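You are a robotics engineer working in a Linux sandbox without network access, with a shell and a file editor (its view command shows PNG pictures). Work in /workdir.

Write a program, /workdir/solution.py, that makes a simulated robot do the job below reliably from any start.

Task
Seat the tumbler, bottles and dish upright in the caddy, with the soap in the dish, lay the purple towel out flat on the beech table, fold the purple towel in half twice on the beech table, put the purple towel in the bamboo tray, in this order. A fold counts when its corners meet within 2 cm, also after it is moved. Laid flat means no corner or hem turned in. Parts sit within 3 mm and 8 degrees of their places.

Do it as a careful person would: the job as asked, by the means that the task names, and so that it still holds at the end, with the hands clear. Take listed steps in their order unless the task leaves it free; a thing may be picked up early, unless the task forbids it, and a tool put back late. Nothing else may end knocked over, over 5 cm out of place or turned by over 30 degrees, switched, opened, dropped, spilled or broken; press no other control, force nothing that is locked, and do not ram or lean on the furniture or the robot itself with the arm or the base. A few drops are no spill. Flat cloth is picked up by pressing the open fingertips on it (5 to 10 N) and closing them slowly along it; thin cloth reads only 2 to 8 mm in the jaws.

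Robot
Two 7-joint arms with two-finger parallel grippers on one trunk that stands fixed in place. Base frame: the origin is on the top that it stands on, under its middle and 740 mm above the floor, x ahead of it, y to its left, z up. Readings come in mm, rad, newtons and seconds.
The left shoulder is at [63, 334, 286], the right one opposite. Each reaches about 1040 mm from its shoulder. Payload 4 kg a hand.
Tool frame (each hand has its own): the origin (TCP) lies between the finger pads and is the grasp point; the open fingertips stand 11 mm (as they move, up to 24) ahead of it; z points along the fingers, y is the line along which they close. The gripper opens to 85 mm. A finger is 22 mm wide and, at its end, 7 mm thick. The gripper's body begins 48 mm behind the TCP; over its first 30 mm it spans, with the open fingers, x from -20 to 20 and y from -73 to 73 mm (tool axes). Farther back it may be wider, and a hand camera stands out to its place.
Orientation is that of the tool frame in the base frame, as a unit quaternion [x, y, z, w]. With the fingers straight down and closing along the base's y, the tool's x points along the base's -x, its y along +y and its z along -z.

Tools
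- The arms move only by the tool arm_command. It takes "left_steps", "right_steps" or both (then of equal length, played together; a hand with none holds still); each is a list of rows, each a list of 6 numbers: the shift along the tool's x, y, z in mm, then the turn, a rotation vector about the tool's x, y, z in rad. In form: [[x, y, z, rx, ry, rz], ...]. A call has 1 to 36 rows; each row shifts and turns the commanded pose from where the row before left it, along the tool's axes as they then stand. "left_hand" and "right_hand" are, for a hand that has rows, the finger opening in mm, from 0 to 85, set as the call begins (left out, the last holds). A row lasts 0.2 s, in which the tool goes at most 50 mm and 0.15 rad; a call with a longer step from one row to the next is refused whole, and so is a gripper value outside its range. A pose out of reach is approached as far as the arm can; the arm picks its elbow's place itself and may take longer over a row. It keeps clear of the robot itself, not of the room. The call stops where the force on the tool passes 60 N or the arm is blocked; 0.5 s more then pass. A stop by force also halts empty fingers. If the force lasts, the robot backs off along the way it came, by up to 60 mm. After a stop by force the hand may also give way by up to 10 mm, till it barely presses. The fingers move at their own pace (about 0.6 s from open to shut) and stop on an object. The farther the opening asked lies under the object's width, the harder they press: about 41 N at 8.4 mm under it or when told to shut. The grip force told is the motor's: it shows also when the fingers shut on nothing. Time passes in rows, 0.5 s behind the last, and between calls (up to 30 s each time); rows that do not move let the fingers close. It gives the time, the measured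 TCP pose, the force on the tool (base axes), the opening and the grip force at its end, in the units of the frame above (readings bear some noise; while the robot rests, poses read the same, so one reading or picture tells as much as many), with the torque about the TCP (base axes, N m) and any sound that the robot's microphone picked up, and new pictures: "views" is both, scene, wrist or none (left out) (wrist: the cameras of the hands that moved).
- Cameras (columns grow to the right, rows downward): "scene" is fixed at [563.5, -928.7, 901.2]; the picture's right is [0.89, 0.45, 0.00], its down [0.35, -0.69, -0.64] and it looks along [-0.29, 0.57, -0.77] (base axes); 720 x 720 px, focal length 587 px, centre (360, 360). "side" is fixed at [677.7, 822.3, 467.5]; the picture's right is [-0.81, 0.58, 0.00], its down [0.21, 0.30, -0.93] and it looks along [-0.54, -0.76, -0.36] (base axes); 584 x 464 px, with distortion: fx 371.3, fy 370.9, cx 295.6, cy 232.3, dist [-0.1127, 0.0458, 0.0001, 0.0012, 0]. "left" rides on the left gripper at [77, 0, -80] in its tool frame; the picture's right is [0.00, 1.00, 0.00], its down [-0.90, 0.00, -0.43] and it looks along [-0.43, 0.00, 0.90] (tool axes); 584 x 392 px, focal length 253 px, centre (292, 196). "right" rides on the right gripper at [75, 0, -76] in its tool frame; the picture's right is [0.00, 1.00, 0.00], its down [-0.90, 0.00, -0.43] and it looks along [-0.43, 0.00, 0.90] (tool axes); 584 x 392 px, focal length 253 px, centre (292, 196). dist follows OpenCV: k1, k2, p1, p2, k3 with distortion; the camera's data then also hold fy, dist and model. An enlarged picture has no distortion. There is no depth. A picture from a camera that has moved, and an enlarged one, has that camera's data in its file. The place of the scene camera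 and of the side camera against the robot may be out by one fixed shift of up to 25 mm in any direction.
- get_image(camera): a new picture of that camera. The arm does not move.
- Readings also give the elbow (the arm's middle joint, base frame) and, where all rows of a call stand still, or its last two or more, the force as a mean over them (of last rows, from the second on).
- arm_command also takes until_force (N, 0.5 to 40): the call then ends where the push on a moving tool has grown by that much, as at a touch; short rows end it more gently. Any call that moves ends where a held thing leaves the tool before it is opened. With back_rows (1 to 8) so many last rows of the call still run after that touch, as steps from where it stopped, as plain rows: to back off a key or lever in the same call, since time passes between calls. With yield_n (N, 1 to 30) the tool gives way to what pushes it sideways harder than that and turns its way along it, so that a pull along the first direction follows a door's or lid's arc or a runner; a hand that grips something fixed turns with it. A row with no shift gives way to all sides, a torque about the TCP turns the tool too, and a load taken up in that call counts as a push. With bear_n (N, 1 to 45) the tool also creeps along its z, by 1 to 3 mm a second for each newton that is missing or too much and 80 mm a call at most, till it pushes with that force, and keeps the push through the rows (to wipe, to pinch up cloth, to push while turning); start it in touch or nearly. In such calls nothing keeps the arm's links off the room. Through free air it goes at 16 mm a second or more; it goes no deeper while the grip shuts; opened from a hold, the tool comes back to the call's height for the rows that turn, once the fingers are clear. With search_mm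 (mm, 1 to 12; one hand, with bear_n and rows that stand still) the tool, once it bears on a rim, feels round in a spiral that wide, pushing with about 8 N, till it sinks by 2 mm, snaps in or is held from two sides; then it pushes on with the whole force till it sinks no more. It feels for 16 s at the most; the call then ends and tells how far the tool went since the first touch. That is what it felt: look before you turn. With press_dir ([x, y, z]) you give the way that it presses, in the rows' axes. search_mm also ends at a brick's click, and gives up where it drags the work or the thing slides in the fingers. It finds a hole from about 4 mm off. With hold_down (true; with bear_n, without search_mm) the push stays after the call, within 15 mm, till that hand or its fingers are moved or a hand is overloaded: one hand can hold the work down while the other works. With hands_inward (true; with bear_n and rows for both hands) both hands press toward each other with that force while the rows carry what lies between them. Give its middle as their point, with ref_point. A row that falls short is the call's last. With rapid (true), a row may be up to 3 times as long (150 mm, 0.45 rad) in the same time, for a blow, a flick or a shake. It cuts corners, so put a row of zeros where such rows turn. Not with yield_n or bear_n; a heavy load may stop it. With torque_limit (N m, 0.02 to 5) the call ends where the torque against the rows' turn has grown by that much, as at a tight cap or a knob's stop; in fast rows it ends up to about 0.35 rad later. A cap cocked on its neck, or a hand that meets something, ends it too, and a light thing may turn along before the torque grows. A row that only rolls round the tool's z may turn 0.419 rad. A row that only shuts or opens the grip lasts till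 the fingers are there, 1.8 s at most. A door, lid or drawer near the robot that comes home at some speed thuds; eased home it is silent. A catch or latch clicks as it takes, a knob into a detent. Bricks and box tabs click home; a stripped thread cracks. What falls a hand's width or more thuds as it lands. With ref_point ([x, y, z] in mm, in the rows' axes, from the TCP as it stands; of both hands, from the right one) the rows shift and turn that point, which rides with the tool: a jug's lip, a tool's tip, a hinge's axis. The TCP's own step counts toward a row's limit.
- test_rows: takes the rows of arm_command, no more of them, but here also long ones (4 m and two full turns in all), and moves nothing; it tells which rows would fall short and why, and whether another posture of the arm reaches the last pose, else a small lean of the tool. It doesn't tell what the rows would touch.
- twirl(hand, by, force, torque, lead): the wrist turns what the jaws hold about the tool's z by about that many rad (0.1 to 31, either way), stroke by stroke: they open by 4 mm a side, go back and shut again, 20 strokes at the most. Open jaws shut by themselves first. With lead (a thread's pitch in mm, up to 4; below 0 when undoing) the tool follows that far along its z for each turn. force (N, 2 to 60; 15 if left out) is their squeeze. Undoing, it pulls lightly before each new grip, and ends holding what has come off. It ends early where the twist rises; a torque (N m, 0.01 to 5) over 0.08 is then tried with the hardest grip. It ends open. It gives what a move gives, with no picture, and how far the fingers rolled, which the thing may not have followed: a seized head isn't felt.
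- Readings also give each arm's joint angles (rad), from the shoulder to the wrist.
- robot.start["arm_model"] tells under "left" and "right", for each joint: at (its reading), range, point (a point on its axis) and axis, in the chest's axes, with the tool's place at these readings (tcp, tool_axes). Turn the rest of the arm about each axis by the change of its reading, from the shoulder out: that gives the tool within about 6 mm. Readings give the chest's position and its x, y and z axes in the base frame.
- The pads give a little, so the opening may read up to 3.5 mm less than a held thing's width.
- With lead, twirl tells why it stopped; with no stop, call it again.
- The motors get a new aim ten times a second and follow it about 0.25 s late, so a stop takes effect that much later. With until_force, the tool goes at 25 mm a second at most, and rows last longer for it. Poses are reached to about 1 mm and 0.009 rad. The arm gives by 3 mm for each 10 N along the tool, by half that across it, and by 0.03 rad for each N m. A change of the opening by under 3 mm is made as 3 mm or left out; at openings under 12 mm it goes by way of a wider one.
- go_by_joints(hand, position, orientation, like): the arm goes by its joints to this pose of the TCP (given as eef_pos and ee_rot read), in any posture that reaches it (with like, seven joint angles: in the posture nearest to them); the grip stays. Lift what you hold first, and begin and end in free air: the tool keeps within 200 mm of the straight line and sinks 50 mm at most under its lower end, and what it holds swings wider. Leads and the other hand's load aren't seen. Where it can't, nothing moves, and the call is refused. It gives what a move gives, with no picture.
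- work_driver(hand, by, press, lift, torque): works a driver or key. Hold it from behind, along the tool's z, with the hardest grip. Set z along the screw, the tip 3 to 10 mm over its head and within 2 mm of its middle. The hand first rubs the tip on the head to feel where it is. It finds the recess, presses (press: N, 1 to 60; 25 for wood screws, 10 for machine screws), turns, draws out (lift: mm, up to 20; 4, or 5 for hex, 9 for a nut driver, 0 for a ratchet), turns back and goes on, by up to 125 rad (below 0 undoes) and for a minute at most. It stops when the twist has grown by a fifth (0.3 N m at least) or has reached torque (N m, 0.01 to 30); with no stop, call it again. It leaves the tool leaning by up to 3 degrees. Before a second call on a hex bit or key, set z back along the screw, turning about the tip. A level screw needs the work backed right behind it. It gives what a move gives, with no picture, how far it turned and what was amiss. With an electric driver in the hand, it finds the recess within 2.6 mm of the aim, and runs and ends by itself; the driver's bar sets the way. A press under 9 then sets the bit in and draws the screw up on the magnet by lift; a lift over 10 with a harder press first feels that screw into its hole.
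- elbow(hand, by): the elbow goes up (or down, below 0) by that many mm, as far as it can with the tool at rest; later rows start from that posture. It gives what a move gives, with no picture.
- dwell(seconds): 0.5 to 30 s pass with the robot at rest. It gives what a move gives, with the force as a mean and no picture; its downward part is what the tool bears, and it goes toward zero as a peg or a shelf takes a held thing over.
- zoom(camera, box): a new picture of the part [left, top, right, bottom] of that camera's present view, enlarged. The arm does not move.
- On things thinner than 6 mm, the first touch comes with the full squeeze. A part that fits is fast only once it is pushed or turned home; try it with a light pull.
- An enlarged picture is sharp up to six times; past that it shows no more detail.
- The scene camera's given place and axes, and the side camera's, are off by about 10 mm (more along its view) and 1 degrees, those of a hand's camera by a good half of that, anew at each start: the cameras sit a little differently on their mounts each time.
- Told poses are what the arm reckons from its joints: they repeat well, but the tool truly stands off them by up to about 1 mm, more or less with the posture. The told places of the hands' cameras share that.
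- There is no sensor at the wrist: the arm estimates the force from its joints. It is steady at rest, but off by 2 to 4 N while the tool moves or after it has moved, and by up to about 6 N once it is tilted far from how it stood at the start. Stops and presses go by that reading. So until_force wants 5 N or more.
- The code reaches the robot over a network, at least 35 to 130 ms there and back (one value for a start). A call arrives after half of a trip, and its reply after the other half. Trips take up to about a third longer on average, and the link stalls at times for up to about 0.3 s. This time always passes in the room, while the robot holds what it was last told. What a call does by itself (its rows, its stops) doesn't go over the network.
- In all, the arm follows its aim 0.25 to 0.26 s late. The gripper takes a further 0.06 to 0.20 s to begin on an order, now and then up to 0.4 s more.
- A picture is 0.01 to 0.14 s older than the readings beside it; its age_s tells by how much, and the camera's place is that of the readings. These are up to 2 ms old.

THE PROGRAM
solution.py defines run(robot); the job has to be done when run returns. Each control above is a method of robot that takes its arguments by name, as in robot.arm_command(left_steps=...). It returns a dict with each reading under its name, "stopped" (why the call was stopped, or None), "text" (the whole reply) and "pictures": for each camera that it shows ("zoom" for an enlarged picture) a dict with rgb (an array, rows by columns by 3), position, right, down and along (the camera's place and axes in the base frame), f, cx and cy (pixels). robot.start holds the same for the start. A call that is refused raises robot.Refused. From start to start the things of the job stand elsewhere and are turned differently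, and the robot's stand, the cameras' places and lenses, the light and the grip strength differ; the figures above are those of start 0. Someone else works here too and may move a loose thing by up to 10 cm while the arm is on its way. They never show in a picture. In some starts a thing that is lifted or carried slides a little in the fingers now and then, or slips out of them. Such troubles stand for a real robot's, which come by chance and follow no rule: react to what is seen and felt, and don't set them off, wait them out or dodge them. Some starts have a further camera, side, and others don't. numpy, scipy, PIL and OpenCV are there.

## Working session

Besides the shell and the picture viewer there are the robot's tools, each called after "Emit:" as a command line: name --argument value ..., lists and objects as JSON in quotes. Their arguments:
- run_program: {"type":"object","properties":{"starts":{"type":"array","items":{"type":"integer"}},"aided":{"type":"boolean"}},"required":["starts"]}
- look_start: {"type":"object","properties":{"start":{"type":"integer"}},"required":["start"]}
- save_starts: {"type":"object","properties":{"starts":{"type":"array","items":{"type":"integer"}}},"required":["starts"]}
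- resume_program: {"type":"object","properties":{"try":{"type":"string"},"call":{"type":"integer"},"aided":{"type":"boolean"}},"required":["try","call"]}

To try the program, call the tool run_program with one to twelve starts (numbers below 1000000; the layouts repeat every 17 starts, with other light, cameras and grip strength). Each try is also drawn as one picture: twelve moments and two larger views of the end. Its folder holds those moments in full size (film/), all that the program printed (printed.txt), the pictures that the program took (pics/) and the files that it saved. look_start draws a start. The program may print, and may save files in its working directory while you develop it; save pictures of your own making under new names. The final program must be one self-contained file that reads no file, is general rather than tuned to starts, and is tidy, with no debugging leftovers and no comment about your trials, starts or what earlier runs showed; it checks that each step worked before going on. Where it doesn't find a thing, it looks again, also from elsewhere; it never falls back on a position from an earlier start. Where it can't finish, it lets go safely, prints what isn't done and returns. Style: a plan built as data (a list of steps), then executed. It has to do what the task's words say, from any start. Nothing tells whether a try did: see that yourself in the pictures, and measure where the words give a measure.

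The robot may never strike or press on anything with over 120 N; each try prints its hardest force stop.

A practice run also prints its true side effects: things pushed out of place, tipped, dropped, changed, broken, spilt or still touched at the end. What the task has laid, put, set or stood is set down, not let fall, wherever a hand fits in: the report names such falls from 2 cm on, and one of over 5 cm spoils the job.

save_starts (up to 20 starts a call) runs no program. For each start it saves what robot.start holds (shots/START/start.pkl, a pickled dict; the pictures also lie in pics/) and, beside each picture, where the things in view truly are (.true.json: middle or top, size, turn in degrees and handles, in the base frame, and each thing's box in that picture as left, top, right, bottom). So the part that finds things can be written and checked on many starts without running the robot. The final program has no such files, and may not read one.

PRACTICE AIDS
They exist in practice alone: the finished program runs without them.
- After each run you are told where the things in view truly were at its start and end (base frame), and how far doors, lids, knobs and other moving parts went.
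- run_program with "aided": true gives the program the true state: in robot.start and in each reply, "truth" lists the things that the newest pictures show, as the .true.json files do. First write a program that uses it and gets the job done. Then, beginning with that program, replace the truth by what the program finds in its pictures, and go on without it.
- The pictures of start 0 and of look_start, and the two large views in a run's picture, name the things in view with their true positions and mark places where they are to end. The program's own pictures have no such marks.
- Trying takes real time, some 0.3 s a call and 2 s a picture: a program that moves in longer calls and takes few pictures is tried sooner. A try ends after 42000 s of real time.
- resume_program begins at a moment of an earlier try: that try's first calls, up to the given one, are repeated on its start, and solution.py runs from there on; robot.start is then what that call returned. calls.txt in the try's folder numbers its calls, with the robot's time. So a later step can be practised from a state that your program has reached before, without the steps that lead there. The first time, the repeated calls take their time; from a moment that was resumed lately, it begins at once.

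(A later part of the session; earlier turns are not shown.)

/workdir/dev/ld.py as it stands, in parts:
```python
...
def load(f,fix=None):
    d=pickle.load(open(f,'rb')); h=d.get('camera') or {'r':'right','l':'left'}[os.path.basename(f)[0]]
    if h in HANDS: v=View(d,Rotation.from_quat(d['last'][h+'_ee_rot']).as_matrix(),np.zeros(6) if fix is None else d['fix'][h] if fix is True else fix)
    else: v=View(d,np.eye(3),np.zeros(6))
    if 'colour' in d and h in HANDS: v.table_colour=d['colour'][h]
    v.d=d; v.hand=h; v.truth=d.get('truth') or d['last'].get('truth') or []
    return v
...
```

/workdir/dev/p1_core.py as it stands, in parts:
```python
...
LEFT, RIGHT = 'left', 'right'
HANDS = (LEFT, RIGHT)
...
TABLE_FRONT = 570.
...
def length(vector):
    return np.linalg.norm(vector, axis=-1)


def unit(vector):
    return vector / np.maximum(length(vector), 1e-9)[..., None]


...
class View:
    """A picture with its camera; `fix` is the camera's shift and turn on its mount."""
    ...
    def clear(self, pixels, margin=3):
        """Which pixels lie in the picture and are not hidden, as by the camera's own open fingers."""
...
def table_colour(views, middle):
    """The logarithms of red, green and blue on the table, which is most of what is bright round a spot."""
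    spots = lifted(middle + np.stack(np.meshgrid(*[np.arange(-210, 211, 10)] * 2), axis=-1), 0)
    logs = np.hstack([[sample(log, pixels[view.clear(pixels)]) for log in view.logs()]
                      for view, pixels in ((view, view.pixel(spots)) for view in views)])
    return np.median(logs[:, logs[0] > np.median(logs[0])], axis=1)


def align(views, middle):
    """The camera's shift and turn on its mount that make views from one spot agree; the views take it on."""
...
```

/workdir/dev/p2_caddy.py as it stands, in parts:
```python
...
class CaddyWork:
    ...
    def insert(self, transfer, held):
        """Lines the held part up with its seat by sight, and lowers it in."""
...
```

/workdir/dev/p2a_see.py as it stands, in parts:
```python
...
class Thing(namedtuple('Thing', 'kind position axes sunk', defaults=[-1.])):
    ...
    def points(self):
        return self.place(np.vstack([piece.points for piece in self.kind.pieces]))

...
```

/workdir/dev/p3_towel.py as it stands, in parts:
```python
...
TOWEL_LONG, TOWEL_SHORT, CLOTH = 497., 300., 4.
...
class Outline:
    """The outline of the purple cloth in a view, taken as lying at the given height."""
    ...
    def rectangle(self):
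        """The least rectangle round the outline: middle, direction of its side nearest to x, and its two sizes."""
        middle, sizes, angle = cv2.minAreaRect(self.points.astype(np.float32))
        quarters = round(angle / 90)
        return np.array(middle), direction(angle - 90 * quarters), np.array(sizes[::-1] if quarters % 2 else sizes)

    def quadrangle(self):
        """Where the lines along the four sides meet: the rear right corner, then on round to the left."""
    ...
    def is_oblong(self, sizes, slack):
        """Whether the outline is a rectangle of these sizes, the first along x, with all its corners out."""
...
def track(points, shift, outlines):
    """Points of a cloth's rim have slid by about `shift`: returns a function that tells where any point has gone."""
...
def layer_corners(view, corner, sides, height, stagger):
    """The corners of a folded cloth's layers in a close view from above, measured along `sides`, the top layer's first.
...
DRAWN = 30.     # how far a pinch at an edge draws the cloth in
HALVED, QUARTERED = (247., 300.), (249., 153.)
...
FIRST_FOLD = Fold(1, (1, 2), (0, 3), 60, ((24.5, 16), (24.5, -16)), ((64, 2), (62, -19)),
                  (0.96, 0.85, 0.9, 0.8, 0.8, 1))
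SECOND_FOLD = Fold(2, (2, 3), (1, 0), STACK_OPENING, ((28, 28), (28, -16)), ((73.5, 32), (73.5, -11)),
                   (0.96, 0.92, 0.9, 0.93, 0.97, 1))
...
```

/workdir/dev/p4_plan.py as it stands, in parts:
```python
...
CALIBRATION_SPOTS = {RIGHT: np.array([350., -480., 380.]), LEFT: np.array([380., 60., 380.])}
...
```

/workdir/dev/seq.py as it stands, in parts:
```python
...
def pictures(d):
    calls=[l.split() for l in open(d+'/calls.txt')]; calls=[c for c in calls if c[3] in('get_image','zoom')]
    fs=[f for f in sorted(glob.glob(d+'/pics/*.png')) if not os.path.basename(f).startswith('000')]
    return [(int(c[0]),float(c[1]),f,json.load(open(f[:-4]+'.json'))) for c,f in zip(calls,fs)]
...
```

```bash
cd /workdir/runs/039_start98; ls | head; sed -n '360,372p' calls.txt | cut -c1-420; cat pics/$(ls pics | grep json | sed -n 100p) | head -c 900; echo; cd /workdir; sed -n 1,470p dev/p1_core.py
```

```text
calls.txt
film
film.png
pics
printed.txt
solution.py
360 718.7 s get_image
361 718.9 s get_image
362 721.0 s arm_command
363 722.5 s arm_command
364 723.9 s arm_command
365 725.3 s arm_command
366 729.6 s arm_command
367 731.6 s arm_command
368 735.3 s arm_command
369 735.4 s get_image
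370 739.3 s arm_command
371 744.1 s arm_command
372 745.1 s arm_command
{"position": [329.5, 37.6, 446.8], "right": [1.0, 0.0001, -0.0043], "down": [0.002, -0.8992, 0.4375], "along": [-0.0038, -0.4375, -0.8992], "f": 252.9, "cx": 292.0, "cy": 196.0, "age_s": 0.028}
"""Fills the bathroom caddy, then spreads the towel, folds it twice and puts it in the tray.

Lengths are in mm and angles in degrees, in the robot's base frame.
"""
from collections import Counter, namedtuple
from contextlib import suppress
from copy import copy
from functools import partial
from itertools import combinations, product

import cv2
import numpy as np
from scipy import ndimage
from scipy.optimize import least_squares
from scipy.spatial.transform import Rotation

LEFT, RIGHT = 'left', 'right'
HANDS = (LEFT, RIGHT)
OTHER = {LEFT: RIGHT, RIGHT: LEFT}
SIDE = {LEFT: 1, RIGHT: -1}
SHOULDER = {LEFT: np.array([60., 330., 286.]), RIGHT: np.array([60., -330., 286.])}
UPPER_ARM, FOREARM, WRIST_TO_TCP = 420.8, 314.3, 309.5
WIDE_OPEN = 85
TABLE_FRONT = 570.
TOOL_DOWN = np.diag([-1., 1., -1.])
X, Y, UP = np.eye(3)
CUBE = np.array(list(product((-1., 1.), repeat=3)))


class Trouble(Exception):
    """A step did not work as it should."""


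class Slip(Trouble):
    """What a hand held has left it."""


# ---------------------------------------------------------------- geometry

def wrap(angle):
    return (angle + 180) % 360 - 180


def direction(angle):
    return np.array([np.cos(np.radians(angle)), np.sin(np.radians(angle))])


def bearing(vector):
    return np.degrees(np.arctan2(vector[1], vector[0]))


def length(vector):
    return np.linalg.norm(vector, axis=-1)


def unit(vector):
    return vector / np.maximum(length(vector), 1e-9)[..., None]


def across(vector):
    """The plane vector turned a quarter turn to the left."""
    return np.stack([-vector[..., 1], vector[..., 0]], axis=-1)


def cross(a, b):
    return a[..., 0] * b[..., 1] - a[..., 1] * b[..., 0]


def turn(vector):
    return Rotation.from_rotvec(vector, degrees=True).as_matrix()


def tool_axes(yaw, lean=(0., 0.)):
    return turn([lean[1], -lean[0], 0]) @ turn([0, 0, yaw]) @ TOOL_DOWN


class Pose(namedtuple('Pose', 'position yaw lean', defaults=[(0., 0.)])):
    """A tool pose. The hand camera looks the way of `yaw`; the fingers point down,
    tipped toward the plane vector `lean` by that vector's length in degrees."""

    @property
    def axes(self):
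        return tool_axes(self.yaw, self.lean)


def offset(pose, shift):
    return pose._replace(position=pose.position + shift)


def pose_of(position, axes):
    lean = np.degrees(np.arccos(np.clip(-axes[2, 2], -1, 1))) * direction(bearing(axes[:, 2]))
    upright = turn([lean[1], -lean[0], 0]).T @ axes
    return Pose(np.array(position, float), bearing(-upright[:, 0]), lean)


def finger_reach(opening):
    """How far the fingertips stand ahead of the TCP."""
    return np.sqrt(3266 - (opening / 2 - 5.5) ** 2) - 32.9


def heading(hand, position):
    return bearing(np.asarray(position[:2]) - SHOULDER[hand][:2])


def wrist_twist(hand, position, yaw):
    """About the last joint's angle; the joint cannot pass half a turn."""
    return wrap(yaw - heading(hand, position) - 180)


def between(hand, first, last, count):
    """Evenly spaced poses from one to another, with the wrist turning the way that it can."""
    ends = [[*p.position, heading(hand, p.position) + 180 + wrist_twist(hand, p.position, p.yaw), *p.lean] for p in (first, last)]
    return [Pose(q[:3], q[3], q[4:]) for q in np.linspace(*ends, count)]


def easier_yaw(hand, position, yaw):
    """Of the two yaws with the same closing line, the one that twists the wrist less."""
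    return min((yaw, yaw + 180), key=lambda y: abs(wrist_twist(hand, position, y)))


def elbow_and_wrist(hand, position, axes):
    """Where these joints are with the elbow up."""
    wrist = position - WRIST_TO_TCP * axes[:, 2] - SHOULDER[hand]
    span = np.clip(length(wrist), 110, 734)
    slope = (np.arctan2(length(wrist[:2]), wrist[2])
             - np.arccos((UPPER_ARM ** 2 + span ** 2 - FOREARM ** 2) / (2 * UPPER_ARM * span)))
    return SHOULDER[hand] + UPPER_ARM * np.r_[np.sin(slope) * unit(wrist[:2]), np.cos(slope)], SHOULDER[hand] + wrist


def last_joint(hand, pose):
    """The last joint's angle, also for a leaning tool."""
    elbow, wrist = elbow_and_wrist(hand, pose.position, pose.axes)
    return bearing((wrist - elbow) @ pose.axes)


def reach_margin(hand, position, axes):
    """Positive where the arm takes this pose with ease and its elbow stays over the table."""
    elbow, wrist = elbow_and_wrist(hand, position, axes)
    span, radius = length(wrist - SHOULDER[hand]), length((wrist - SHOULDER[hand])[:2])
    bend = np.degrees(np.arccos(np.clip(unit(wrist - elbow) @ axes[:, 2], -1, 1)))
    return min(span - 265, 705 - span, 3 * (110 - bend), elbow[0] + 80, radius - 70)


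def balls(start, end, radius):
    """A rod as a row of balls (x, y, z, radius)."""
    count = int(length(np.subtract(end, start)) / radius) + 2
    return np.column_stack([np.linspace(start, end, count), np.full(count, float(radius))])


def gap(these, those):
    return np.min(length(these[:, None, :3] - those[:, :3]) - these[:, None, 3] - those[:, 3])


HAND_BODY = np.vstack([
    balls((0, 0, -310), (0, 0, -115), 46),      # wrist
    balls((0, -50, -70), (0, 50, -70), 22),     # knuckles
    balls((-45, 0, -85), (-45, 0, -115), 20),   # cable box
    balls((45, 0, -110), (80, 0, -88), 19),     # camera
    balls((62, -32, -152), (62, 32, -152), 24)])
HAND_SHAPE = np.vstack([HAND_BODY, balls((0, 0, -50), (0, 0, 10), 16)])
TRUNK_SHAPE = np.vstack([
    balls((0, 0, 0), (0, 0, 900), 18), balls((0, 0, 0), (0, 0, 30), 46), balls((-90, 0, 108), (45, 0, 108), 26),
    *[balls(shoulder * (1, 1, 0), shoulder, 52) for shoulder in SHOULDER.values()]])


def hand_shape(position, axes):
    return np.column_stack([position + HAND_SHAPE[:, :3] @ axes.T, HAND_SHAPE[:, 3]])


def arm_shape(hand, position, axes):
    elbow, wrist = elbow_and_wrist(hand, position, axes)
    return np.vstack([balls(SHOULDER[hand], elbow, 50), balls(elbow, wrist, 46), hand_shape(position, axes)])


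def arms_gap(poses):
    return gap(*(arm_shape(hand, poses[hand].position, poses[hand].axes) for hand in HANDS))


# ---------------------------------------------------------------- the arms

class Arms:
    """Motion and readings."""

    def __init__(self, robot):
        self.robot = robot
        self.state = dict(robot.start)
        self.lenses = {hand: self._lens(hand) for hand in HANDS}
        self.table_colour = {hand: np.zeros(3) for hand in HANDS}
        self.obstacles = TRUNK_SHAPE

    def call(self, name, **arguments):
        try:
            reply = getattr(self.robot, name)(**arguments)
        except self.robot.Refused as refusal:
            raise Trouble(f'{name} was refused: {refusal}') from refusal
        self.state.update(reply)
        return reply

    def position(self, hand):
        return np.array(self.state[f'{hand}_eef_pos'], float)

    def axes(self, hand):
        return Rotation.from_quat(self.state[f'{hand}_ee_rot']).as_matrix()

    def pose(self, hand):
        return pose_of(self.position(hand), self.axes(hand))

    def poses(self):
        return {hand: self.pose(hand) for hand in HANDS}

    def opening(self, hand):
        return self.state[f'{hand}_opening']

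    def reachable(self, hand, point, yaw, along=None, lean=(0., 0.), ahead=0.):
        """The pose with the point so far ahead of the TCP, and the least further lean (along a line) that it needs."""
        lines = [direction(heading(hand, point)), direction(0)] if along is None else [along]
        for tip, line in product(sorted(range(-45, 76, 3), key=abs), lines):
            axes = tool_axes(yaw, lean + tip * line)
            position = np.asarray(point, float) - ahead * axes[:, 2]
            if reach_margin(hand, position, axes) > 0 and gap(hand_shape(position, axes), self.obstacles) > 10:
                return Pose(position, yaw, lean + tip * line)
        raise Trouble(f'the {hand} hand cannot reach {np.round(point)}')

    def shifted(self, hand, shift):
        pose = self.pose(hand)
        return self.reachable(hand, pose.position + shift, pose.yaw, lean=pose.lean)

    def at_height(self, hand, height):
        pose = self.pose(hand)
        return self.reachable(hand, (*pose.position[:2], height), pose.yaw)

    def in_the_open(self, hand, height):
        """The pose at this height over the hand, brought out from between the arms' bases and off the other hand."""
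        x, _, z = self.position(hand)
        return self.shifted(hand, (max(250 - x, 0), 60 * SIDE[hand] * (arms_gap(self.poses()) < 80), height - z))

    def _waypoints(self, hand, poses):
        """The present pose and the given ones as vectors, each yaw wound into the wrist's range."""
        here = self.pose(hand)
        joint = -SIDE[hand] * np.degrees(self.state[f'{hand}_joint angles'][6])
        twists = [joint + wrap(wrist_twist(hand, here.position, here.yaw) - joint)]
        for previous, pose in zip([here] + poses, poses):
            twist = wrist_twist(hand, pose.position, pose.yaw)
            if abs(wrap(pose.yaw - previous.yaw)) < 1:
                twist = twists[-1] + wrap(twist - twists[-1])
            twists.append(twist)
        return np.array([[*pose.position, heading(hand, pose.position) + 180 + twist, *pose.lean]
                         for pose, twist in zip([here] + poses, twists)])

    def _check_way(self, tracks):
        """Refuses a move that would bring a hand against an obstacle, or the arms against each other."""
        gaps = []
        for moment in zip(*tracks.values()):
            poses = self.poses() | dict(zip(tracks, moment))
            gaps.append([arms_gap(poses)] + [gap(hand_shape(p.position, p.axes), self.obstacles) for p in moment])
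        if np.any(np.min(gaps, axis=0) < np.minimum(gaps[0], 0) - 2):
            raise Trouble('the way is not clear')

    def raise_elbow(self, hand):
        """Brings an elbow that has wandered back to where the clearance checks take it to be."""
        elbow, _ = elbow_and_wrist(hand, self.position(hand), self.axes(hand))
        if length(elbow - self.state[f'{hand}_elbow']) > 90:
            self.call('elbow', hand=hand, by=float(elbow[2] - self.state[f'{hand}_elbow'][2] + 10))

    def move(self, paths, step=45., swing=8., openings=None, rest=0, **options):
        """Takes each hand through its poses. Returns whether a touch that was asked for ended the move."""
        paths = {hand: path if isinstance(path, list) else [path] for hand, path in paths.items()}
        points = {hand: self._waypoints(hand, path) for hand, path in paths.items()}
        legs = np.array([np.diff(p, axis=0) for p in points.values()])
        counts = np.ceil(np.maximum(length(legs[..., :3]) / step, 1.03 * length(legs[..., 3:]) / swing).max(axis=0))
        times = np.concatenate([[0]] + [i + np.arange(1, n + 1) / n for i, n in enumerate(np.maximum(counts, 1))])
        tracks, rows = {}, {}
        for hand, p in points.items():
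            line = np.array([np.interp(times, np.arange(len(p)), column) for column in p.T]).T
            track = tracks[hand] = [Pose(q[:3], q[3], q[4:]) for q in line]
            rows[hand] = [[*(a.axes.T @ (b.position - a.position)), *Rotation.from_matrix(a.axes.T @ b.axes).as_rotvec()]
                          for a, b in zip(track, track[1:])] + [[0.] * 6] * rest
        self._check_way(tracks)
        options.update({f'{hand}_hand': float(np.clip(width, 0, WIDE_OPEN)) for hand, width in (openings or {}).items()})
        for first in range(0, len(times) - 1 + rest, 36):
            part = {f'{hand}_steps': np.array(r[first:first + 36]).tolist() for hand, r in rows.items()}
            stopped = self.call('arm_command', **part, **options)['stopped']
            if stopped and 'left the tool' in stopped:
                raise Slip(stopped)
            if stopped and 'until_force' in options:
                return True
            if stopped:
                raise Trouble(stopped)
        for hand, p in points.items():
            if length(self.position(hand) - p[-1, :3]) > 20:
                raise Trouble(f'the {hand} hand fell short of {np.round(p[-1, :3])}')
            if p[-1, 2] > 200:
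                self.raise_elbow(hand)
        return False

    def straighten(self, hand):
        """Brings an arm that hangs free back into its usual posture if its joints have wandered from that."""
        joints, here = np.array(self.state[f'{hand}_joint angles']), self.pose(hand)
        flipped = joints[5] < 0 or abs(joints[4]) > 2.2
        if flipped:
            here = Pose(np.r_[here.position[:2], max(here.position[2], 320.)], heading(hand, here.position) + 180)
            joints[4:] = 0., 1.5, 0.
        if flipped or abs(joints[2]) > 0.85:
            elbow, wrist = elbow_and_wrist(hand, here.position, here.axes)
            upper, fore = unit(elbow - SHOULDER[hand]), unit(wrist - elbow)
            facing = heading(hand, wrist)
            joints[:4] = -SIDE[hand] * np.radians(facing), np.arcsin(upper[:2] @ direction(facing)), 0., np.arccos(upper @ fore)
            self.call('go_by_joints', hand=hand, position=here.position.tolist(),
                      orientation=Rotation.from_matrix(here.axes).as_quat().tolist(), like=joints.tolist())

    def grip(self, openings, rows=1, **options):
        for hand, width in openings.items():
            options.update({f'{hand}_hand': float(np.clip(width, 0, WIDE_OPEN)), f'{hand}_steps': [[0.] * 6] * rows})
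        return self.call('arm_command', **options)

    def view(self, hand, points=None):
        """A picture from a hand's camera, enlarged to the given points if there are any."""
        if points is None:
            picture = self.call('get_image', camera=hand)['pictures'][hand]
        else:
            lens = self.lenses[hand]
            pixels = np.clip(lens.pixel((points - self.position(hand)) @ self.axes(hand)), 0, lens.size)
            half = lens.size / 2 * np.clip(np.max((np.ptp(pixels, axis=0) + 16) / lens.size), 0.2, 1)
            middle = np.clip((pixels.min(axis=0) + pixels.max(axis=0)) / 2, half, lens.size - half)
            box = np.round(np.r_[middle - half, middle + half]).astype(int).tolist()
            picture = self.call('zoom', camera=hand, box=box)['pictures']['zoom']
        return View(picture, self.axes(hand), self.lenses[hand].fix, self.table_colour[hand])

    def _lens(self, hand):
        """The first view of a hand's camera, put into the tool's frame."""
        picture, axes = dict(self.state['pictures'][hand]), self.axes(hand)
        picture['position'] = picture['position'] - self.position(hand)
        picture.update({key: np.dot(picture[key], axes) for key in ('position', 'right', 'down', 'along')})
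        return View(picture, np.eye(3), np.zeros(6))

    def calibrate(self, centres):
        """Turns each hand about its camera, and finds from the views how the camera sits on its mount."""
        views = {hand: [] for hand in centres}
        for hand in centres:
            self.straighten(hand)
        for spin, tip in ((-85, 0), (0, 20), (0, -20), (85, 0)):
            poses = {}
            for hand, centre in centres.items():
                yaw = heading(hand, centre) + 180 + SIDE[hand] * spin
                lean = tip * across(direction(yaw)) - 8 * direction(yaw)
                poses[hand] = Pose(centre - tool_axes(yaw, lean) @ self.lenses[hand].origin, yaw, lean)
            self.move(poses, openings={hand: WIDE_OPEN for hand in centres}, rest=1)
            for hand in centres:
                views[hand].append(self.view(hand))
        for hand, centre in centres.items():
            self.lenses[hand].refit(align(views[hand], centre[:2]))
            self.table_colour[hand] = table_colour(views[hand], centre[:2])

    def is_calibrated(self):
        return all(0 < length(lens.fix[:3]) < 40 and length(lens.fix[3:]) < 4 for lens in self.lenses.values())

    def lift_clear(self):
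        for hand in HANDS:
            with suppress(Trouble):
                self.move({hand: offset(self.pose(hand), max(0, 300 - self.position(hand)[2]) * UP)})


# ---------------------------------------------------------------- pictures

class View:
    """A picture with its camera; `fix` is the camera's shift and turn on its mount."""

    def __init__(self, picture, mount, fix, table=(0., 0., 0.)):
        self.table_colour, self._tinted = table, {}
        self.rgb = np.asarray(picture['rgb'])
        self.focal = float(picture['f'])
        self.centre = np.array([picture['cx'], picture['cy']], float) - 0.5
        self.size = np.array(self.rgb.shape[1::-1])
        self.mount = mount
        self.hidden = np.zeros(self.rgb.shape[:2], np.uint8)
        self.told_origin = np.array(picture['position'], float)
        told = np.array([picture['right'], picture['down'], picture['along']], float).T
        self.told_axes = Rotation.from_matrix(told).as_matrix()
        self.refit(fix)

    def refit(self, fix):
        self.fix = fix
        self.origin = self.told_origin + self.mount @ fix[:3]
        self.axes = turn(self.mount @ fix[3:]) @ self.told_axes

    def pixel(self, points):
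        local = (np.asarray(points) - self.origin) @ self.axes
        return self.centre + self.focal * local[..., :2] / np.maximum(local[..., 2:], 1.)

    def ray(self, pixels):
        flat = (np.asarray(pixels, float) - self.centre) / self.focal
        return unit(flat @ self.axes[:, :2].T + self.axes[:, 2])

    def on_plane(self, pixels, height):
        ray = self.ray(pixels)
        return self.origin + ray * ((height - self.origin[2]) / np.minimum(ray[..., 2], -0.05))[..., None]

    def logs(self, blur=0.8):
        """The logarithms of red, green and blue."""
        return np.moveaxis(np.log(cv2.GaussianBlur(self.rgb.astype(np.float32), (0, 0), blur) + 8), 2, 0)

    def tinted(self, tint):
        """The weighted sum of the colours' logarithms, less that of the table."""
        if tuple(tint) not in self._tinted:
            self._tinted[tuple(tint)] = np.float32(np.tensordot(tint, self.logs(), 1) - np.dot(tint, self.table_colour))
        return self._tinted[tuple(tint)]

    def without(self, shapes):
        """This view, less what lies behind some convex shapes, each given by its points."""
        view = copy(self)
        view.hidden = self.hidden.copy()
        for points in shapes:
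            cv2.fillConvexPoly(view.hidden, cv2.convexHull(np.int32(np.clip(self.pixel(points), -9999, 9999))), 1)
        return view

    def clear(self, pixels, margin=3):
        """Which pixels lie in the picture and are not hidden, as by the camera's own open fingers."""
        column, row = np.moveaxis(np.clip(pixels, 0, self.size - 1).astype(int), -1, 0)
        inside = np.all((pixels >= margin) & (pixels < self.size - margin), axis=-1) & (self.hidden[row, column] == 0)
        in_tool = self.ray(pixels) @ self.mount
        ahead, aside = -in_tool[..., 0] / in_tool[..., 2], np.abs(in_tool[..., 1] / in_tool[..., 2])
        return inside & (ahead < np.where(aside < 0.36, 1.25, 0.66))


def sample(image, pixels):
    pixels = np.asarray(pixels)
    return ndimage.map_coordinates(image, [pixels[..., 1], pixels[..., 0]], order=1, mode='nearest')


def lifted(points, height):
    """Plane points as points in space at the given height."""
    points = np.asarray(points, float)
    return np.concatenate([points, np.full(points.shape[:-1] + (1,), float(height))], axis=-1)


def table_colour(views, middle):
    """The logarithms of red, green and blue on the table, which is most of what is bright round a spot."""
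    spots = lifted(middle + np.stack(np.meshgrid(*[np.arange(-210, 211, 10)] * 2), axis=-1), 0)
    logs = np.hstack([[sample(log, pixels[view.clear(pixels)]) for log in view.logs()]
                      for view, pixels in ((view, view.pixel(spots)) for view in views)])
    return np.median(logs[:, logs[0] > np.median(logs[0])], axis=1)


def align(views, middle):
    """The camera's shift and turn on its mount that make views from one spot agree; the views take it on."""
    xs, ys = np.arange(middle[0] - 260, TABLE_FRONT + 20, 1.5), middle[1] + np.arange(-260, 260, 1.5)
    grid = lifted(np.stack(np.meshgrid(xs, ys), axis=-1), 8)
    greys = [view.logs(0.6).mean(axis=0) for view in views]
    clear = [ndimage.binary_erosion(view.clear(view.pixel(grid)), iterations=12)[::3, ::3] for view in views]
    usual = np.array([5, 5, 5, 0.5, 0.5, 0.5])

    def mismatch(fix, blur):
        plans = []
        for view, grey in zip(views, greys):
            view.refit(fix * usual)
            plan = cv2.remap(grey, view.pixel(grid).astype(np.float32), None, cv2.INTER_CUBIC, None, cv2.BORDER_REPLICATE)
            plans.append((cv2.GaussianBlur(plan, (0, 0), blur) - cv2.GaussianBlur(plan, (0, 0), 2.5 * blur))[::3, ::3])
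        return np.concatenate([40 * (plans[i] - plans[j])[clear[i] & clear[j]]
                               for i, j in combinations(range(len(views)), 2)] + [fix])

    fix = np.zeros(6)
    for blur in (6, 6, 6, 3, 3, 3, 1.5, 1.5, 1.2, 1.2):
        errors = mismatch(fix, blur)
        slopes = np.column_stack([(mismatch(fix + step, blur) - errors) / 0.1 for step in 0.1 * np.eye(6)])
        weights = 1 / np.sqrt(1 + errors ** 2)
        fix -= np.linalg.lstsq(slopes * weights[:, None], errors * weights, rcond=None)[0]
    for view in views:
        view.refit(fix * usual)
    return fix * usual
```

```bash
cd /workdir; cat > dev/un.py <<'EOF'
# offline loader for unaided runs: R = Run('039_start98'); R.view(k) ; R.pics = [(call,time,file,json)]
exec(open('/workdir/dev/ld.py').read())
sys.path.insert(0,'/workdir/dev'); import seq
LENS=np.array([[0,1,0],[-0.902,0,-0.431],[-0.431,0,0.902]]).T
class Run:
    def __init__(s,d):
        s.d='/workdir/runs/'+d; s.pics=seq.pictures(s.d); s.fix={h:np.zeros(6) for h in HANDS}; s.col={h:np.zeros(3) for h in HANDS}
        c='/tmp/cal_'+d+'.pkl'
        if os.path.exists(c): s.fix,s.col=pickle.load(open(c,'rb')); return
        for h in HANDS:
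            vs=[s.view(k) for k in range(8) if s.hand(k)==h]
            s.fix[h]=align(vs,CALIBRATION_SPOTS[h][:2]); s.col[h]=table_colour(vs,CALIBRATION_SPOTS[h][:2])
        pickle.dump((s.fix,s.col),open(c,'wb'))
    def hand(s,k):
        f=os.path.basename(s.pics[k][2])
        return LEFT if 'left' in f else RIGHT if 'right' in f else None
    def view(s,k,h=None):
        n,t,f,j=s.pics[k]; h=h or s.hand(k) or RIGHT
        d=dict(j,rgb=cv2.imread(f)[...,::-1].copy())
        told=Rotation.from_matrix(np.array([j['right'],j['down'],j['along']]).T).as_matrix()
        v=View(d,told@np.linalg.inv(LENS),s.fix[h],s.col[h]); v.t=t; v.call=n; return v
    def at(s,call): return next(k for k,p in enumerate(s.pics) if p[0]==call)
    def between(s,t0,t1): return [k for k,p in enumerate(s.pics) if t0<=p[1]<=t1]
EOF
cat > /tmp/a1.py <<'EOF'
exec(open('/workdir/dev/un.py').read())
def NOTE(*a): print('   ',*a)
for d,spans in (('039_start98',[(455,520),(655,740),(895,980)]),('039_start100',[(550,632),(850,950)])):
    R=Run(d); print(d,R.fix)
    for t0,t1 in spans:
        for k in R.between(t0,t1):
            v=R.view(k); print(k,v.call,v.t,os.path.basename(R.pics[k][2]),v.origin)
            try:
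                if R.hand(k):
                    o=Outline(v,10); 
                    if o.seen.all(): print('    quad',o.quadrangle().round(0).tolist(),o.area.round()); o.is_oblong(o.rectangle()[2],10)
            except Exception as e: print('   err',e)
EOF
python3 /tmp/a1.py
```

```text
039_start98 {'left': array([-4. ,  7.2,  5.2,  0.1,  0.2, -0.1]), 'right': array([ 1.9,  7.2, -6.1,  0.2, -0.3, -0.6])}
82 252 464.6 291_right.png [337.5  40.6 452.5]
   err 'float' object has no attribute 'round'
83 258 480.8 298_left.png [538.8  -2.2 278.1]
84 259 480.9 299_right.png [ 554.4 -111.9  289.5]
85 267 499.8 307_right.png [429.7  43.  454.8]
   err 'float' object has no attribute 'round'
95 334 664.7 379_right.png [336.7  39.5 452.9]
   err 'float' object has no attribute 'round'
96 341 682.0 387_left.png [539.    4.5 276.9]
97 342 682.1 388_right.png [ 551.8 -108.8  290.1]
98 350 700.3 396_right.png [429.6  46.8 452.6]
   err 'float' object has no attribute 'round'
99 352 702.4 398_zoom.png [271.7  89.1 330.3]
100 354 705.0 401_zoom.png [ 277.6 -211.5  329.9]
101 360 718.7 407_left.png [360.4 -29.1 190.9]
102 361 718.9 408_right.png [567.9 -26.5 200. ]
103 369 735.4 416_right.png [397.3  22.2 456. ]
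   err 'float' object has no attribute 'round'
115 436 903.2 487_right.png [336.8  40.2 455.4]
   err 'float' object has no attribute 'round'
116 443 919.2 494_left.png [540.6  -0.4 278.6]
117 444 919.3 495_right.png [ 552.3 -109.9  288.9]
118 452 937.5 504_right.png [430.9  44.  452.6]
   err 'float' object has no attribute 'round'
119 454 939.6 506_zoom.png [278.6  94.7 331. ]
120 456 942.2 508_zoom.png [ 276.1 -206.7  328.7]
121 462 956.2 514_left.png [363.  -24.8 191.3]
122 463 956.3 515_right.png [571.6 -28.9 201.2]
123 471 974.4 524_right.png [399.6  23.  457.5]
   err 'float' object has no attribute 'round'
039_start100 {'left': array([-4.9, -2.4,  9.5,  0.8, -0. , -0.2]), 'right': array([ 12.5,   8.6, -24.7,   1.1,   0. ,  -0.2])}
88 273 554.8 314_right.png [339.3  45.2 460.9]
   err 'float' object has no attribute 'round'
89 279 571.5 320_left.png [546.7  -4.2 271.7]
90 280 571.7 321_right.png [ 553.9 -108.1  296.9]
91 288 590.7 330_right.png [432.9  46.8 460.3]
   err 'float' object has no attribute 'round'
92 290 592.8 332_zoom.png [281.3  91.8 331.8]
93 292 595.3 334_zoom.png [ 288.5 -208.5  331.4]
94 298 610.2 341_left.png [365.6 -16.7 183. ]
95 299 610.4 342_right.png [576.1 -24.6 205.3]
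96 307 628.0 350_right.png [401.5  27.9 463.8]
   err 'float' object has no attribute 'round'
114 405 852.9 454_right.png [338.9  46.1 462.2]
   err 'float' object has no attribute 'round'
115 412 872.7 461_left.png [542.9  22.4 271.5]
116 413 872.9 462_right.png [555.8 -83.7 296.2]
117 421 891.4 471_right.png [431.1  59.2 462.2]
   err 'float' object has no attribute 'round'
118 423 894.3 473_zoom.png [283.   99.8 330.9]
119 425 896.9 475_zoom.png [ 294.6 -207.6  330. ]
120 431 910.5 481_left.png [365.5 -12.3 186.3]
121 432 910.7 482_right.png [576.6 -11.2 208.5]
122 440 928.0 490_right.png [405.1  34.8 462.5]
   err 'float' object has no attribute 'round'
123 442 931.3 492_zoom.png [ 294.9 -185.6  331.6]
124 450 945.9 501_right.png [404.4  35.7 461.8]
   err 'float' object has no attribute 'round'
125 452 948.6 503_zoom.png [ 292.7 -184.3  331.9]
```

```bash
cd /workdir; cat > /tmp/a2.py <<'EOF'
exec(open('/workdir/dev/un.py').read())
log=[]
def NOTE(*a): log.append(a)
def f(x): return np.round(np.array(x,float),0).astype(int).tolist()
for s in map(int,sys.argv[1:]):
    R=Run(f'039_start{s}'); P=R.pics
    for k in range(10,len(P)-2):
        if R.hand(k)==LEFT and R.hand(k+1)==RIGHT and P[k+1][1]-P[k][1]<0.6 and P[k][1]>200:
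            first=P[k][3]['position'][2]>240
            fold=FIRST_FOLD if first else SECOND_FOLD; height=fold.layers*CLOTH
            b=max(i for i in range(k) if R.hand(i) and P[i][3]['position'][2]>380)
            a=k+2
            while a+1<len(P) and R.hand(a+1) and P[a+1][1]-P[a][1]<4 and P[a+1][3]['position'][2]>380: a+=1
            try:
                outline=Outline(R.view(b),height); q=outline.quadrangle()
                near,far=q[[fold.near,fold.far],:]
                way=unit(np.mean(far-near,axis=0))
                rim=outline.points[(outline.points-far[1])@way>-45]
                o2=Outline(R.view(a),1.5*height+2); laid=o2.quadrangle()[fold.far,:]
                if first:
                    pull=np.array([TABLE_FRONT-HALVED[0]-DRAWN-30,round(np.mean(laid[:,1]))])-q[[0,3]].mean(axis=0)
                else: pull=np.zeros(2)
                log.clear()
                moved=track(rim[::3],pull-DRAWN*way,[Outline(R.view(i),height) for i in (k,k+1)])
                o3=Outline(R.view(a),(2 if first else 3)*CLOTH); ok=o3.is_oblong(HALVED if first else QUARTERED,16 if first else 17)
                ob=log[-1] if log[-1][0]=='oblong' else ('',0,0,0,0)
                nxt=R.hand(a+1) if a+1<len(P) else '-'
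                print(s,'F1' if first else 'F2','c',P[a][0],'track',f(log[0][1]),round(log[0][3],2),'over',f(laid-moved(far)),'oblong',ok,*[f(x) for x in ob[1:]],'zoom' if nxt is None else 'NO ZOOM')
                if first and nxt is None:
                    for n,index in enumerate((3,0)):
                        if R.hand(a+1+n) is None:
                            c=o3.quadrangle(); sides=unit(c[[(index+1)%4,index-1]]-c[index])
                            p=layer_corners(R.view(a+1+n),c[index],sides,2*CLOTH,0.)
                            print('        corner',index,'gap',round(length(p[:,None]-p).max(),1),'top',f(p[0]),'tips',f(np.unique(p[1:],axis=0)))
            except Exception as e: print(s,k,'err',repr(e))
EOF
python3 /tmp/a2.py 97 98 99 100 101 103 > /tmp/a2a.txt & python3 /tmp/a2.py 104 105 106 107 108 > /tmp/a2b.txt; wait; cat /tmp/a2a.txt /tmp/a2b.txt
```

```text
97 F1 c 389 track [-15, 9, -1] 0.91 over [[-4, -14], [-5, -3]] oblong True [245, 297, 248, 306] [-8] 6 [4, 2, 5, 9] zoom
        corner 3 gap 13.0 top [10, 0] tips [[0, 8], [0, 8], [10, 0]]
        corner 0 gap 3.9 top [1, 4] tips [[0, 8], [0, 6]]
97 F2 c 408 track [16, -3, 2] 0.98 over [[-9, -41], [-10, 3]] oblong True [248, 151, 247, 166] [-1] 5 [4, -1, 7, 7] zoom
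98 F1 c 267 track [-10, 14, 1] 0.92 over [[11, -14], [-19, -13]] oblong True [243, 301, 248, 300] [10] 8 [0, 5, 4, 11] NO ZOOM
98 F1 c 350 track [-14, 8, -2] 0.99 over [[3, -11], [-12, -6]] oblong True [248, 300, 249, 302] [1] 6 [5, 3, 4, 7] zoom
        corner 3 gap 14.9 top [7, 0] tips [[-1, 11], [8, 0]]
        corner 0 gap 2.6 top [0, 9] tips [[-1, 8], [0, 7]]
98 F2 c 369 track [12, -3, 3] 0.98 over [[-2, -18], [-2, -22]] oblong True [250, 160, 245, 163] [-6] 4 [5, 4, 6, 3] NO ZOOM
98 F1 c 452 track [-12, 6, -2] 1.0 over [[-2, -8], [-9, -4]] oblong True [248, 302, 250, 301] [-2] 5 [5, 3, 4, 5] zoom
        corner 3 gap 11.4 top [5, 0] tips [[0, 10], [4, 0]]
        corner 0 gap 0.7 top [0, 8] tips [[0, 8], [0, 8]]
98 F2 c 471 track [10, -5, 3] 0.88 over [[3, -15], [-7, -21]] oblong True [259, 158, 250, 160] [-4] 9 [4, 10, 5, 6] NO ZOOM
99 F1 c 396 track [-10, 9, 1] 0.94 over [[4, -15], [-2, -2]] oblong True [246, 297, 246, 310] [-2] 6 [5, 2, 1, 7] zoom
        corner 3 gap 14.6 top [12, 0] tips [[0, 6], [0, 5], [14, 0]]
        corner 0 gap 13.0 top [4, 7] tips [[2, 14], [8, 4], [8, 3]]
99 F2 c 415 track [8, 0, 1] 1.0 over [[-2, -8], [-2, 2]] oblong True [246, 152, 249, 166] [17] 5 [4, 6, 3, 8] zoom
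100 F1 c 288 track [-17, 8, -1] 0.97 over [[5, -11], [-2, -4]] oblong True [247, 295, 245, 303] [0] 6 [8, 1, 1, 7] zoom
        corner 3 gap 10.3 top [6, 2] tips [[-1, 8], [0, 6], [7, 1]]
        corner 0 gap 13.1 top [12, 3] tips [[2, 10], [4, 9], [12, 2]]
100 F2 c 307 track [3, -6, 0] 0.98 over [[-2, -9], [1, -24]] oblong True [246, 150, 251, 164] [-3] 5 [4, 4, 6, 4] NO ZOOM
100 F1 c 421 track [-13, 5, -1] 0.9 over [[2, -13], [0, -1]] oblong True [242, 299, 246, 308] [-9] 5 [8, 2, 3, 6] zoom
        corner 3 gap 7.7 top [9, 0] tips [[2, 4], [2, 4]]
        corner 0 gap 8.1 top [4, 11] tips [[2, 14], [6, 7], [6, 6]]
100 F2 c 440 track [7, -9, 0] 0.89 over [[-1, 1], [-6, -1]] oblong True [248, 157, 246, 159] [0] 4 [6, 5, 6, 4] zoom
101 F1 c 250 track [-6, 6, 0] 1.0 over [[1, -12], [-2, 0]] oblong True [243, 297, 243, 307] [-5] 6 [8, 2, 2, 4] zoom
        corner 3 gap 12.6 top [12, 0] tips [[0, 1], [0, 0]]
        corner 0 gap 8.5 top [6, 10] tips [[0, 12], [6, 5]]
101 F2 c 269 track [13, -3, 3] 1.0 over [[-2, -4], [-6, 4]] oblong True [248, 153, 248, 160] [3] 6 [8, 3, 4, 4] zoom
103 F1 c 235 track [-8, 8, 0] 0.95 over [[2, -15], [0, -1]] oblong True [245, 297, 246, 310] [-9] 4 [6, 1, 2, 5] zoom
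        corner 3 gap 13.1 top [12, 2] tips [[0, 4], [0, 4]]
        corner 0 gap 2.3 top [5, 5] tips [[4, 8], [6, 6]]
103 F2 c 254 track [11, -6, 1] 0.98 over [[3, -7], [0, 1]] oblong True [248, 155, 249, 163] [17] 4 [5, 4, 3, 7] zoom
104 F1 c 229 track [-8, 7, 0] 1.0 over [[-3, -14], [-9, 1]] oblong True [251, 297, 244, 312] [4] 12 [4, 5, 1, 13] zoom
        corner 3 gap 22.7 top [23, 11] tips [[0, 12]]
105 F1 c 229 track [-19, 9, 3] 0.98 over [[4, -16], [1, 0]] oblong True [246, 299, 245, 313] [-6] 6 [8, 2, 6, 5] zoom
        corner 3 gap 14.2 top [13, 8] tips [[0, 4], [0, 3], [2, 2]]
        corner 0 gap 13.4 top [7, 9] tips [[2, 17], [8, 6], [8, 5]]
105 F2 c 248 track [5, -9, -1] 1.0 over [[-10, -45], [-6, 10]] oblong True [245, 153, 254, 164] [11] 8 [9, 1, 5, 7] zoom
105 F1 c 567 track [-11, 6, -2] 0.98 over [[4, -11], [-1, -1]] oblong True [244, 300, 249, 306] [1] 4 [5, 1, 1, 4] zoom
        corner 3 gap 14.7 top [13, 8] tips [[-1, 3], [0, 2]]
        corner 0 gap 6.7 top [6, 4] tips [[2, 9], [5, 5]]
105 F2 c 586 track [7, -4, 1] 1.0 over [[-2, -5], [-2, -5]] oblong True [246, 157, 252, 163] [9] 7 [9, 2, 8, 6] zoom
106 F1 c 229 track [-9, 8, -2] 1.0 over [[3, -15], [-1, -1]] oblong True [246, 296, 245, 309] [-5] 5 [8, 2, 0, 4] zoom
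        corner 3 gap 7.0 top [7, 2] tips [[0, 2], [0, 1]]
        corner 0 gap 7.1 top [7, 12] tips [[2, 13], [6, 8], [6, 8]]
106 F2 c 248 track [4, -4, 0] 1.0 over [[0, 3], [0, -3]] oblong True [248, 152, 249, 165] [6] 4 [6, 3, 3, 6] zoom
107 F1 c 232 track [-10, 4, 1] 1.0 over [[2, -8], [-3, -1]] oblong True [248, 301, 236, 302] [4] 8 [12, 5, 4, 3] zoom
        corner 3 gap 46.2 top [5, 46] tips [[-1, 0]]
107 F1 c 359 track [-13, 7, 1] 0.98 over [[-1, -12], [4, 0]] oblong True [245, 297, 245, 307] [-3] 5 [6, 2, 0, 4] zoom
        corner 3 gap 18.1 top [18, 1] tips [[0, 3], [0, 2]]
        corner 0 gap 15.5 top [7, -2] tips [[2, 12], [2, 11], [7, 2], [8, 2]]
107 F2 c 378 track [13, -5, 3] 1.0 over [[-1, -7], [-4, 5]] oblong True [248, 153, 249, 162] [13] 5 [6, 6, 2, 7] zoom
108 F1 c 278 track [-10, 9, 1] 0.98 over [[1, -16], [2, -2]] oblong True [244, 297, 245, 311] [-10] 3 [4, 2, 5, 4] zoom
        corner 3 gap 13.3 top [12, 0] tips [[-2, 2], [-1, 2]]
        corner 0 gap 1.9 top [2, 6] tips [[2, 5], [3, 4]]
108 F2 c 297 track [4, -8, 0] 0.89 over [[1, -8], [0, 2]] oblong True [245, 152, 248, 166] [16] 5 [4, 4, 2, 8] zoom
```

```bash
cd /workdir; cat dev/dbg.py | head -70; cat /tmp/f3.py; ls runs | grep -E '^0(2[2-8]|38)' | tr '\n' ' '; grep -n -E "oblong|overhang|corner|spread|CHECK|far" runs/038_start40/log.txt | cut -c1-220 | tail -30
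```

```text
# ======== development overlay
import sys, time, pickle, traceback
np.set_printoptions(precision=1, suppress=True, linewidth=200)
LOG = open('log.txt', 'w'); T0 = time.time(); COUNT = [0]
def log(*a): print(*a, file=LOG, flush=True)
def truth(arms, name): return [t for t in arms.state.get('truth') or [] if name in t['name']]
def own(arms):
    t = [t for t in truth(arms, 'towel') if 'own_corners' in t]
    return (np.array(t[0]['own_corners']).astype(int).tolist(), t[0]['lies_open']) if t else ''
def callers():
    f = sys._getframe(2); out = []
    while f and f.f_code.co_name != 'run':
        if f.f_code.co_name not in ('move', 'call', 'grip', 'view', 'carry', '<dictcomp>', '<listcomp>', '<lambda>'): out.append(f.f_code.co_name)
        f = f.f_back
    return out[::-1]
_call = Arms.call
def call(self, name, **k):
    r = _call(self, name, **k); COUNT[0] += 1; who = callers(); self.tag = f"{COUNT[0]:03d}_" + '_'.join(who[-2:])
    if name in ('get_image', 'zoom'):
        p = list(r['pictures'].values())[0]
        pickle.dump(dict(p, camera=k['camera'], fix={h: l.fix for h, l in self.lenses.items()}, colour=self.table_colour, truth=r.get('truth'), last={k: v for k, v in self.state.items() if k not in ('pictures', 'arm_model')}), open(self.tag + '.pkl', 'wb'))
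        cv2.imwrite(self.tag + '.png', p['rgb'][:, :, ::-1]); log(self.tag, 'PIC', k['camera'])
    else:
        hs = [h for h in HANDS if h + '_steps' in k or k.get('hand') == h]
        log(self.tag, f"t{r['time']:.0f}", *[f"{h[0].upper()}{self.position(h).round().astype(int).tolist()}w{self.opening(h):.1f}F{length(self.state[h + '_contact_force']):.0f}" for h in hs],
            str(own(self)).replace(' ', '') if SHOW_TOWEL[0] else '', ('STOP ' + r['stopped'][:90]) if r.get('stopped') else '', r.get('sound') or '')
    return r
Arms.call = call
SHOW_TOWEL = [True]
def box(c, s, yaw): return np.array(c[:2]) + np.array([[i * s[0] / 2, j * s[1] / 2] for i in (-1, 1) for j in (-1, 1)]) @ turn([0, 0, yaw])[:2, :2].T
def true_lane(arms):
    c, r = truth(arms, 'caddy')[0], truth(arms, 'tray')[0]
    return box(c['centre'], c['size'], c['yaw'])[:, 1].max(), box(r['top'], (200, 300), r['yaw'])[:, 1].min(), r
# one line per fold cycle: fold-1 offsets, fold-2 offsets, tray offsets
import sys,re,numpy as np
get=lambda l: np.array(eval(re.search(r'\(\[\[.*\]\]',l).group(0)[1:]),float)
f=lambda v:'(%3.0f,%3.0f)'%tuple(v[:2])
for run in sys.argv[1:]:
    L=open(run+'/log.txt').read().split('\n'); s=None; stage=0
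    for k,l in enumerate(L+['RECT']):
        if l.startswith('RECT'):
            if stage: print(s)
            stage=0
            if '[[' in l: c=get(l); m=c.mean(0); o=np.argsort(np.arctan2(c[:,1]-m[1],c[:,0]-m[0]))
        elif l.startswith('FOLD1') and stage==0 and '[[' in l:
            c=get(l)[o]; stage=1; s=f"{run:12} F1 r{f(c[1]-c[0])} l{f(c[2]-c[3])}"
        elif l.startswith('FOLD2') and stage==1 and '[[' in l:
            c=get(l)[o]; stage=2; D=np.linalg.norm(c[:,None,:2]-c[:,:2],axis=2).max(); s+=f" | F2 21{f(c[1]-c[0])} 34{f(c[2]-c[3])} 41{f(c[3]-c[0])} {D:3.0f}"
        elif l.startswith('TRAY') and stage==2 and '[[' in l:
            c=get(l)[o]; stage=3; D=np.linalg.norm(c[:,None,:2]-c[:,:2],axis=2).max(); s+=f" | T 21{f(c[1]-c[0])} 34{f(c[2]-c[3])} 41{f(c[3]-c[0])} {D:3.0f}"
022_start17 022_start18 022_start19 022_start20 022_start21 022_start22 023_start23 023_start24 023_start25 023_start26 023_start27 023_start28 024_start23 025_start23 026_start23 027_start18 027_start40 027_start41 027_start42 027_start43 027_start44 028_start12 028_start13 028_start14 028_start15 028_start16 028_start5 038_start1 038_start11 038_start3 038_start40 038_start43 038_start44 316:   # oblong [492.  295.2 486.9 284.7] [-18.9] 3.75 [5.  3.  4.8 2.5]
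342:   # oblong [497.5 295.  496.4 295.1] [1.] 2.64 [4.4 1.6 1.6 3.7]
353:   # far [ 282.6 -208.9] [281.6  86.2] shifts [ -5.9 -21.8   0. ] [-15.6  -7.7   0. ]
364:   # overhang [  5.1 -16.6] [-4.6 -1.3]
365:   # oblong [244.6 293.2 247.1 310.5] [-5.] 8.22 [9.2 0.7 3.6 9.3]
366:253_<genexpr>_corner_gap t494 L[400, 240, 330]w0.0F2 R[273, 26, 240]w85.1F1 ([[295,-222,10],[286,-209,3],[284,85,3],[277,70,8]],0.53)  
367:254_<genexpr>_corner_gap PIC right
368:   # spread [15.8 -1. ] [[0.0, 7.0], [0.5, 6.5], [15.5, -2.0]]
369:   # corner 3 [276.6  69. ]
370:255_<genexpr>_corner_gap t496 L[400, 242, 330]w0.0F2 R[284, -284, 239]w85.1F1 ([[295,-222,10],[286,-209,3],[284,85,3],[277,70,8]],0.53)  
371:256_<genexpr>_corner_gap PIC right
372:   # spread [6.  3.2] [[-1.5, 17.5], [-1.0, 16.5], [6.5, 4.0], [7.5, 3.5]]
373:   # corner 0 [ 293.6 -221.8]
384:   # far [ 539.8 -178.4] [ 296.7 -206.3] shifts [ 4.  -3.5  0. ] [  3.3 -10.7   0. ]
395:   # overhang [-1.7  3.1] [-4.8  6.4]
396:   # oblong [248.4 149.7 243.3 158.5] [-4.3] 3.39 [5.1 1.2 3.9 1.9]
397:274_fold_across_corner_gap t532 L[400, 240, 330]w0.0F1 R[289, -258, 240]w85.1F2 ([[303,-200,7],[294,-187,3],[296,-183,28],[295,-198,17]],0.27)  
398:275_fold_across_corner_gap PIC right
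399:   # spread [ 1.7 16.3] [[1.5, 2.0], [2.0, 1.5], [3.0, 1.0]]
400:   # corner 0 [ 293.4 -182.4]
401:   # oblong [248.4 149.7 243.3 158.5] [-4.3] 3.39 [5.1 1.2 3.9 1.9]
433:303_is_in_tray_corner_gap t590 L[263, 110, 228]w84.8F2 R[400, -439, 330]w79.5F1 ([[280,177,15],[274,179,9],[270,187,32],[272,175,23]],0.25)  
434:304_is_in_tray_corner_gap PIC left
435:   # spread [ 4.  20.7] [[4.5, 7.0], [5.5, 6.0], [6.5, 5.5]]
436:   # corner 0 [270.4 190.2]
```

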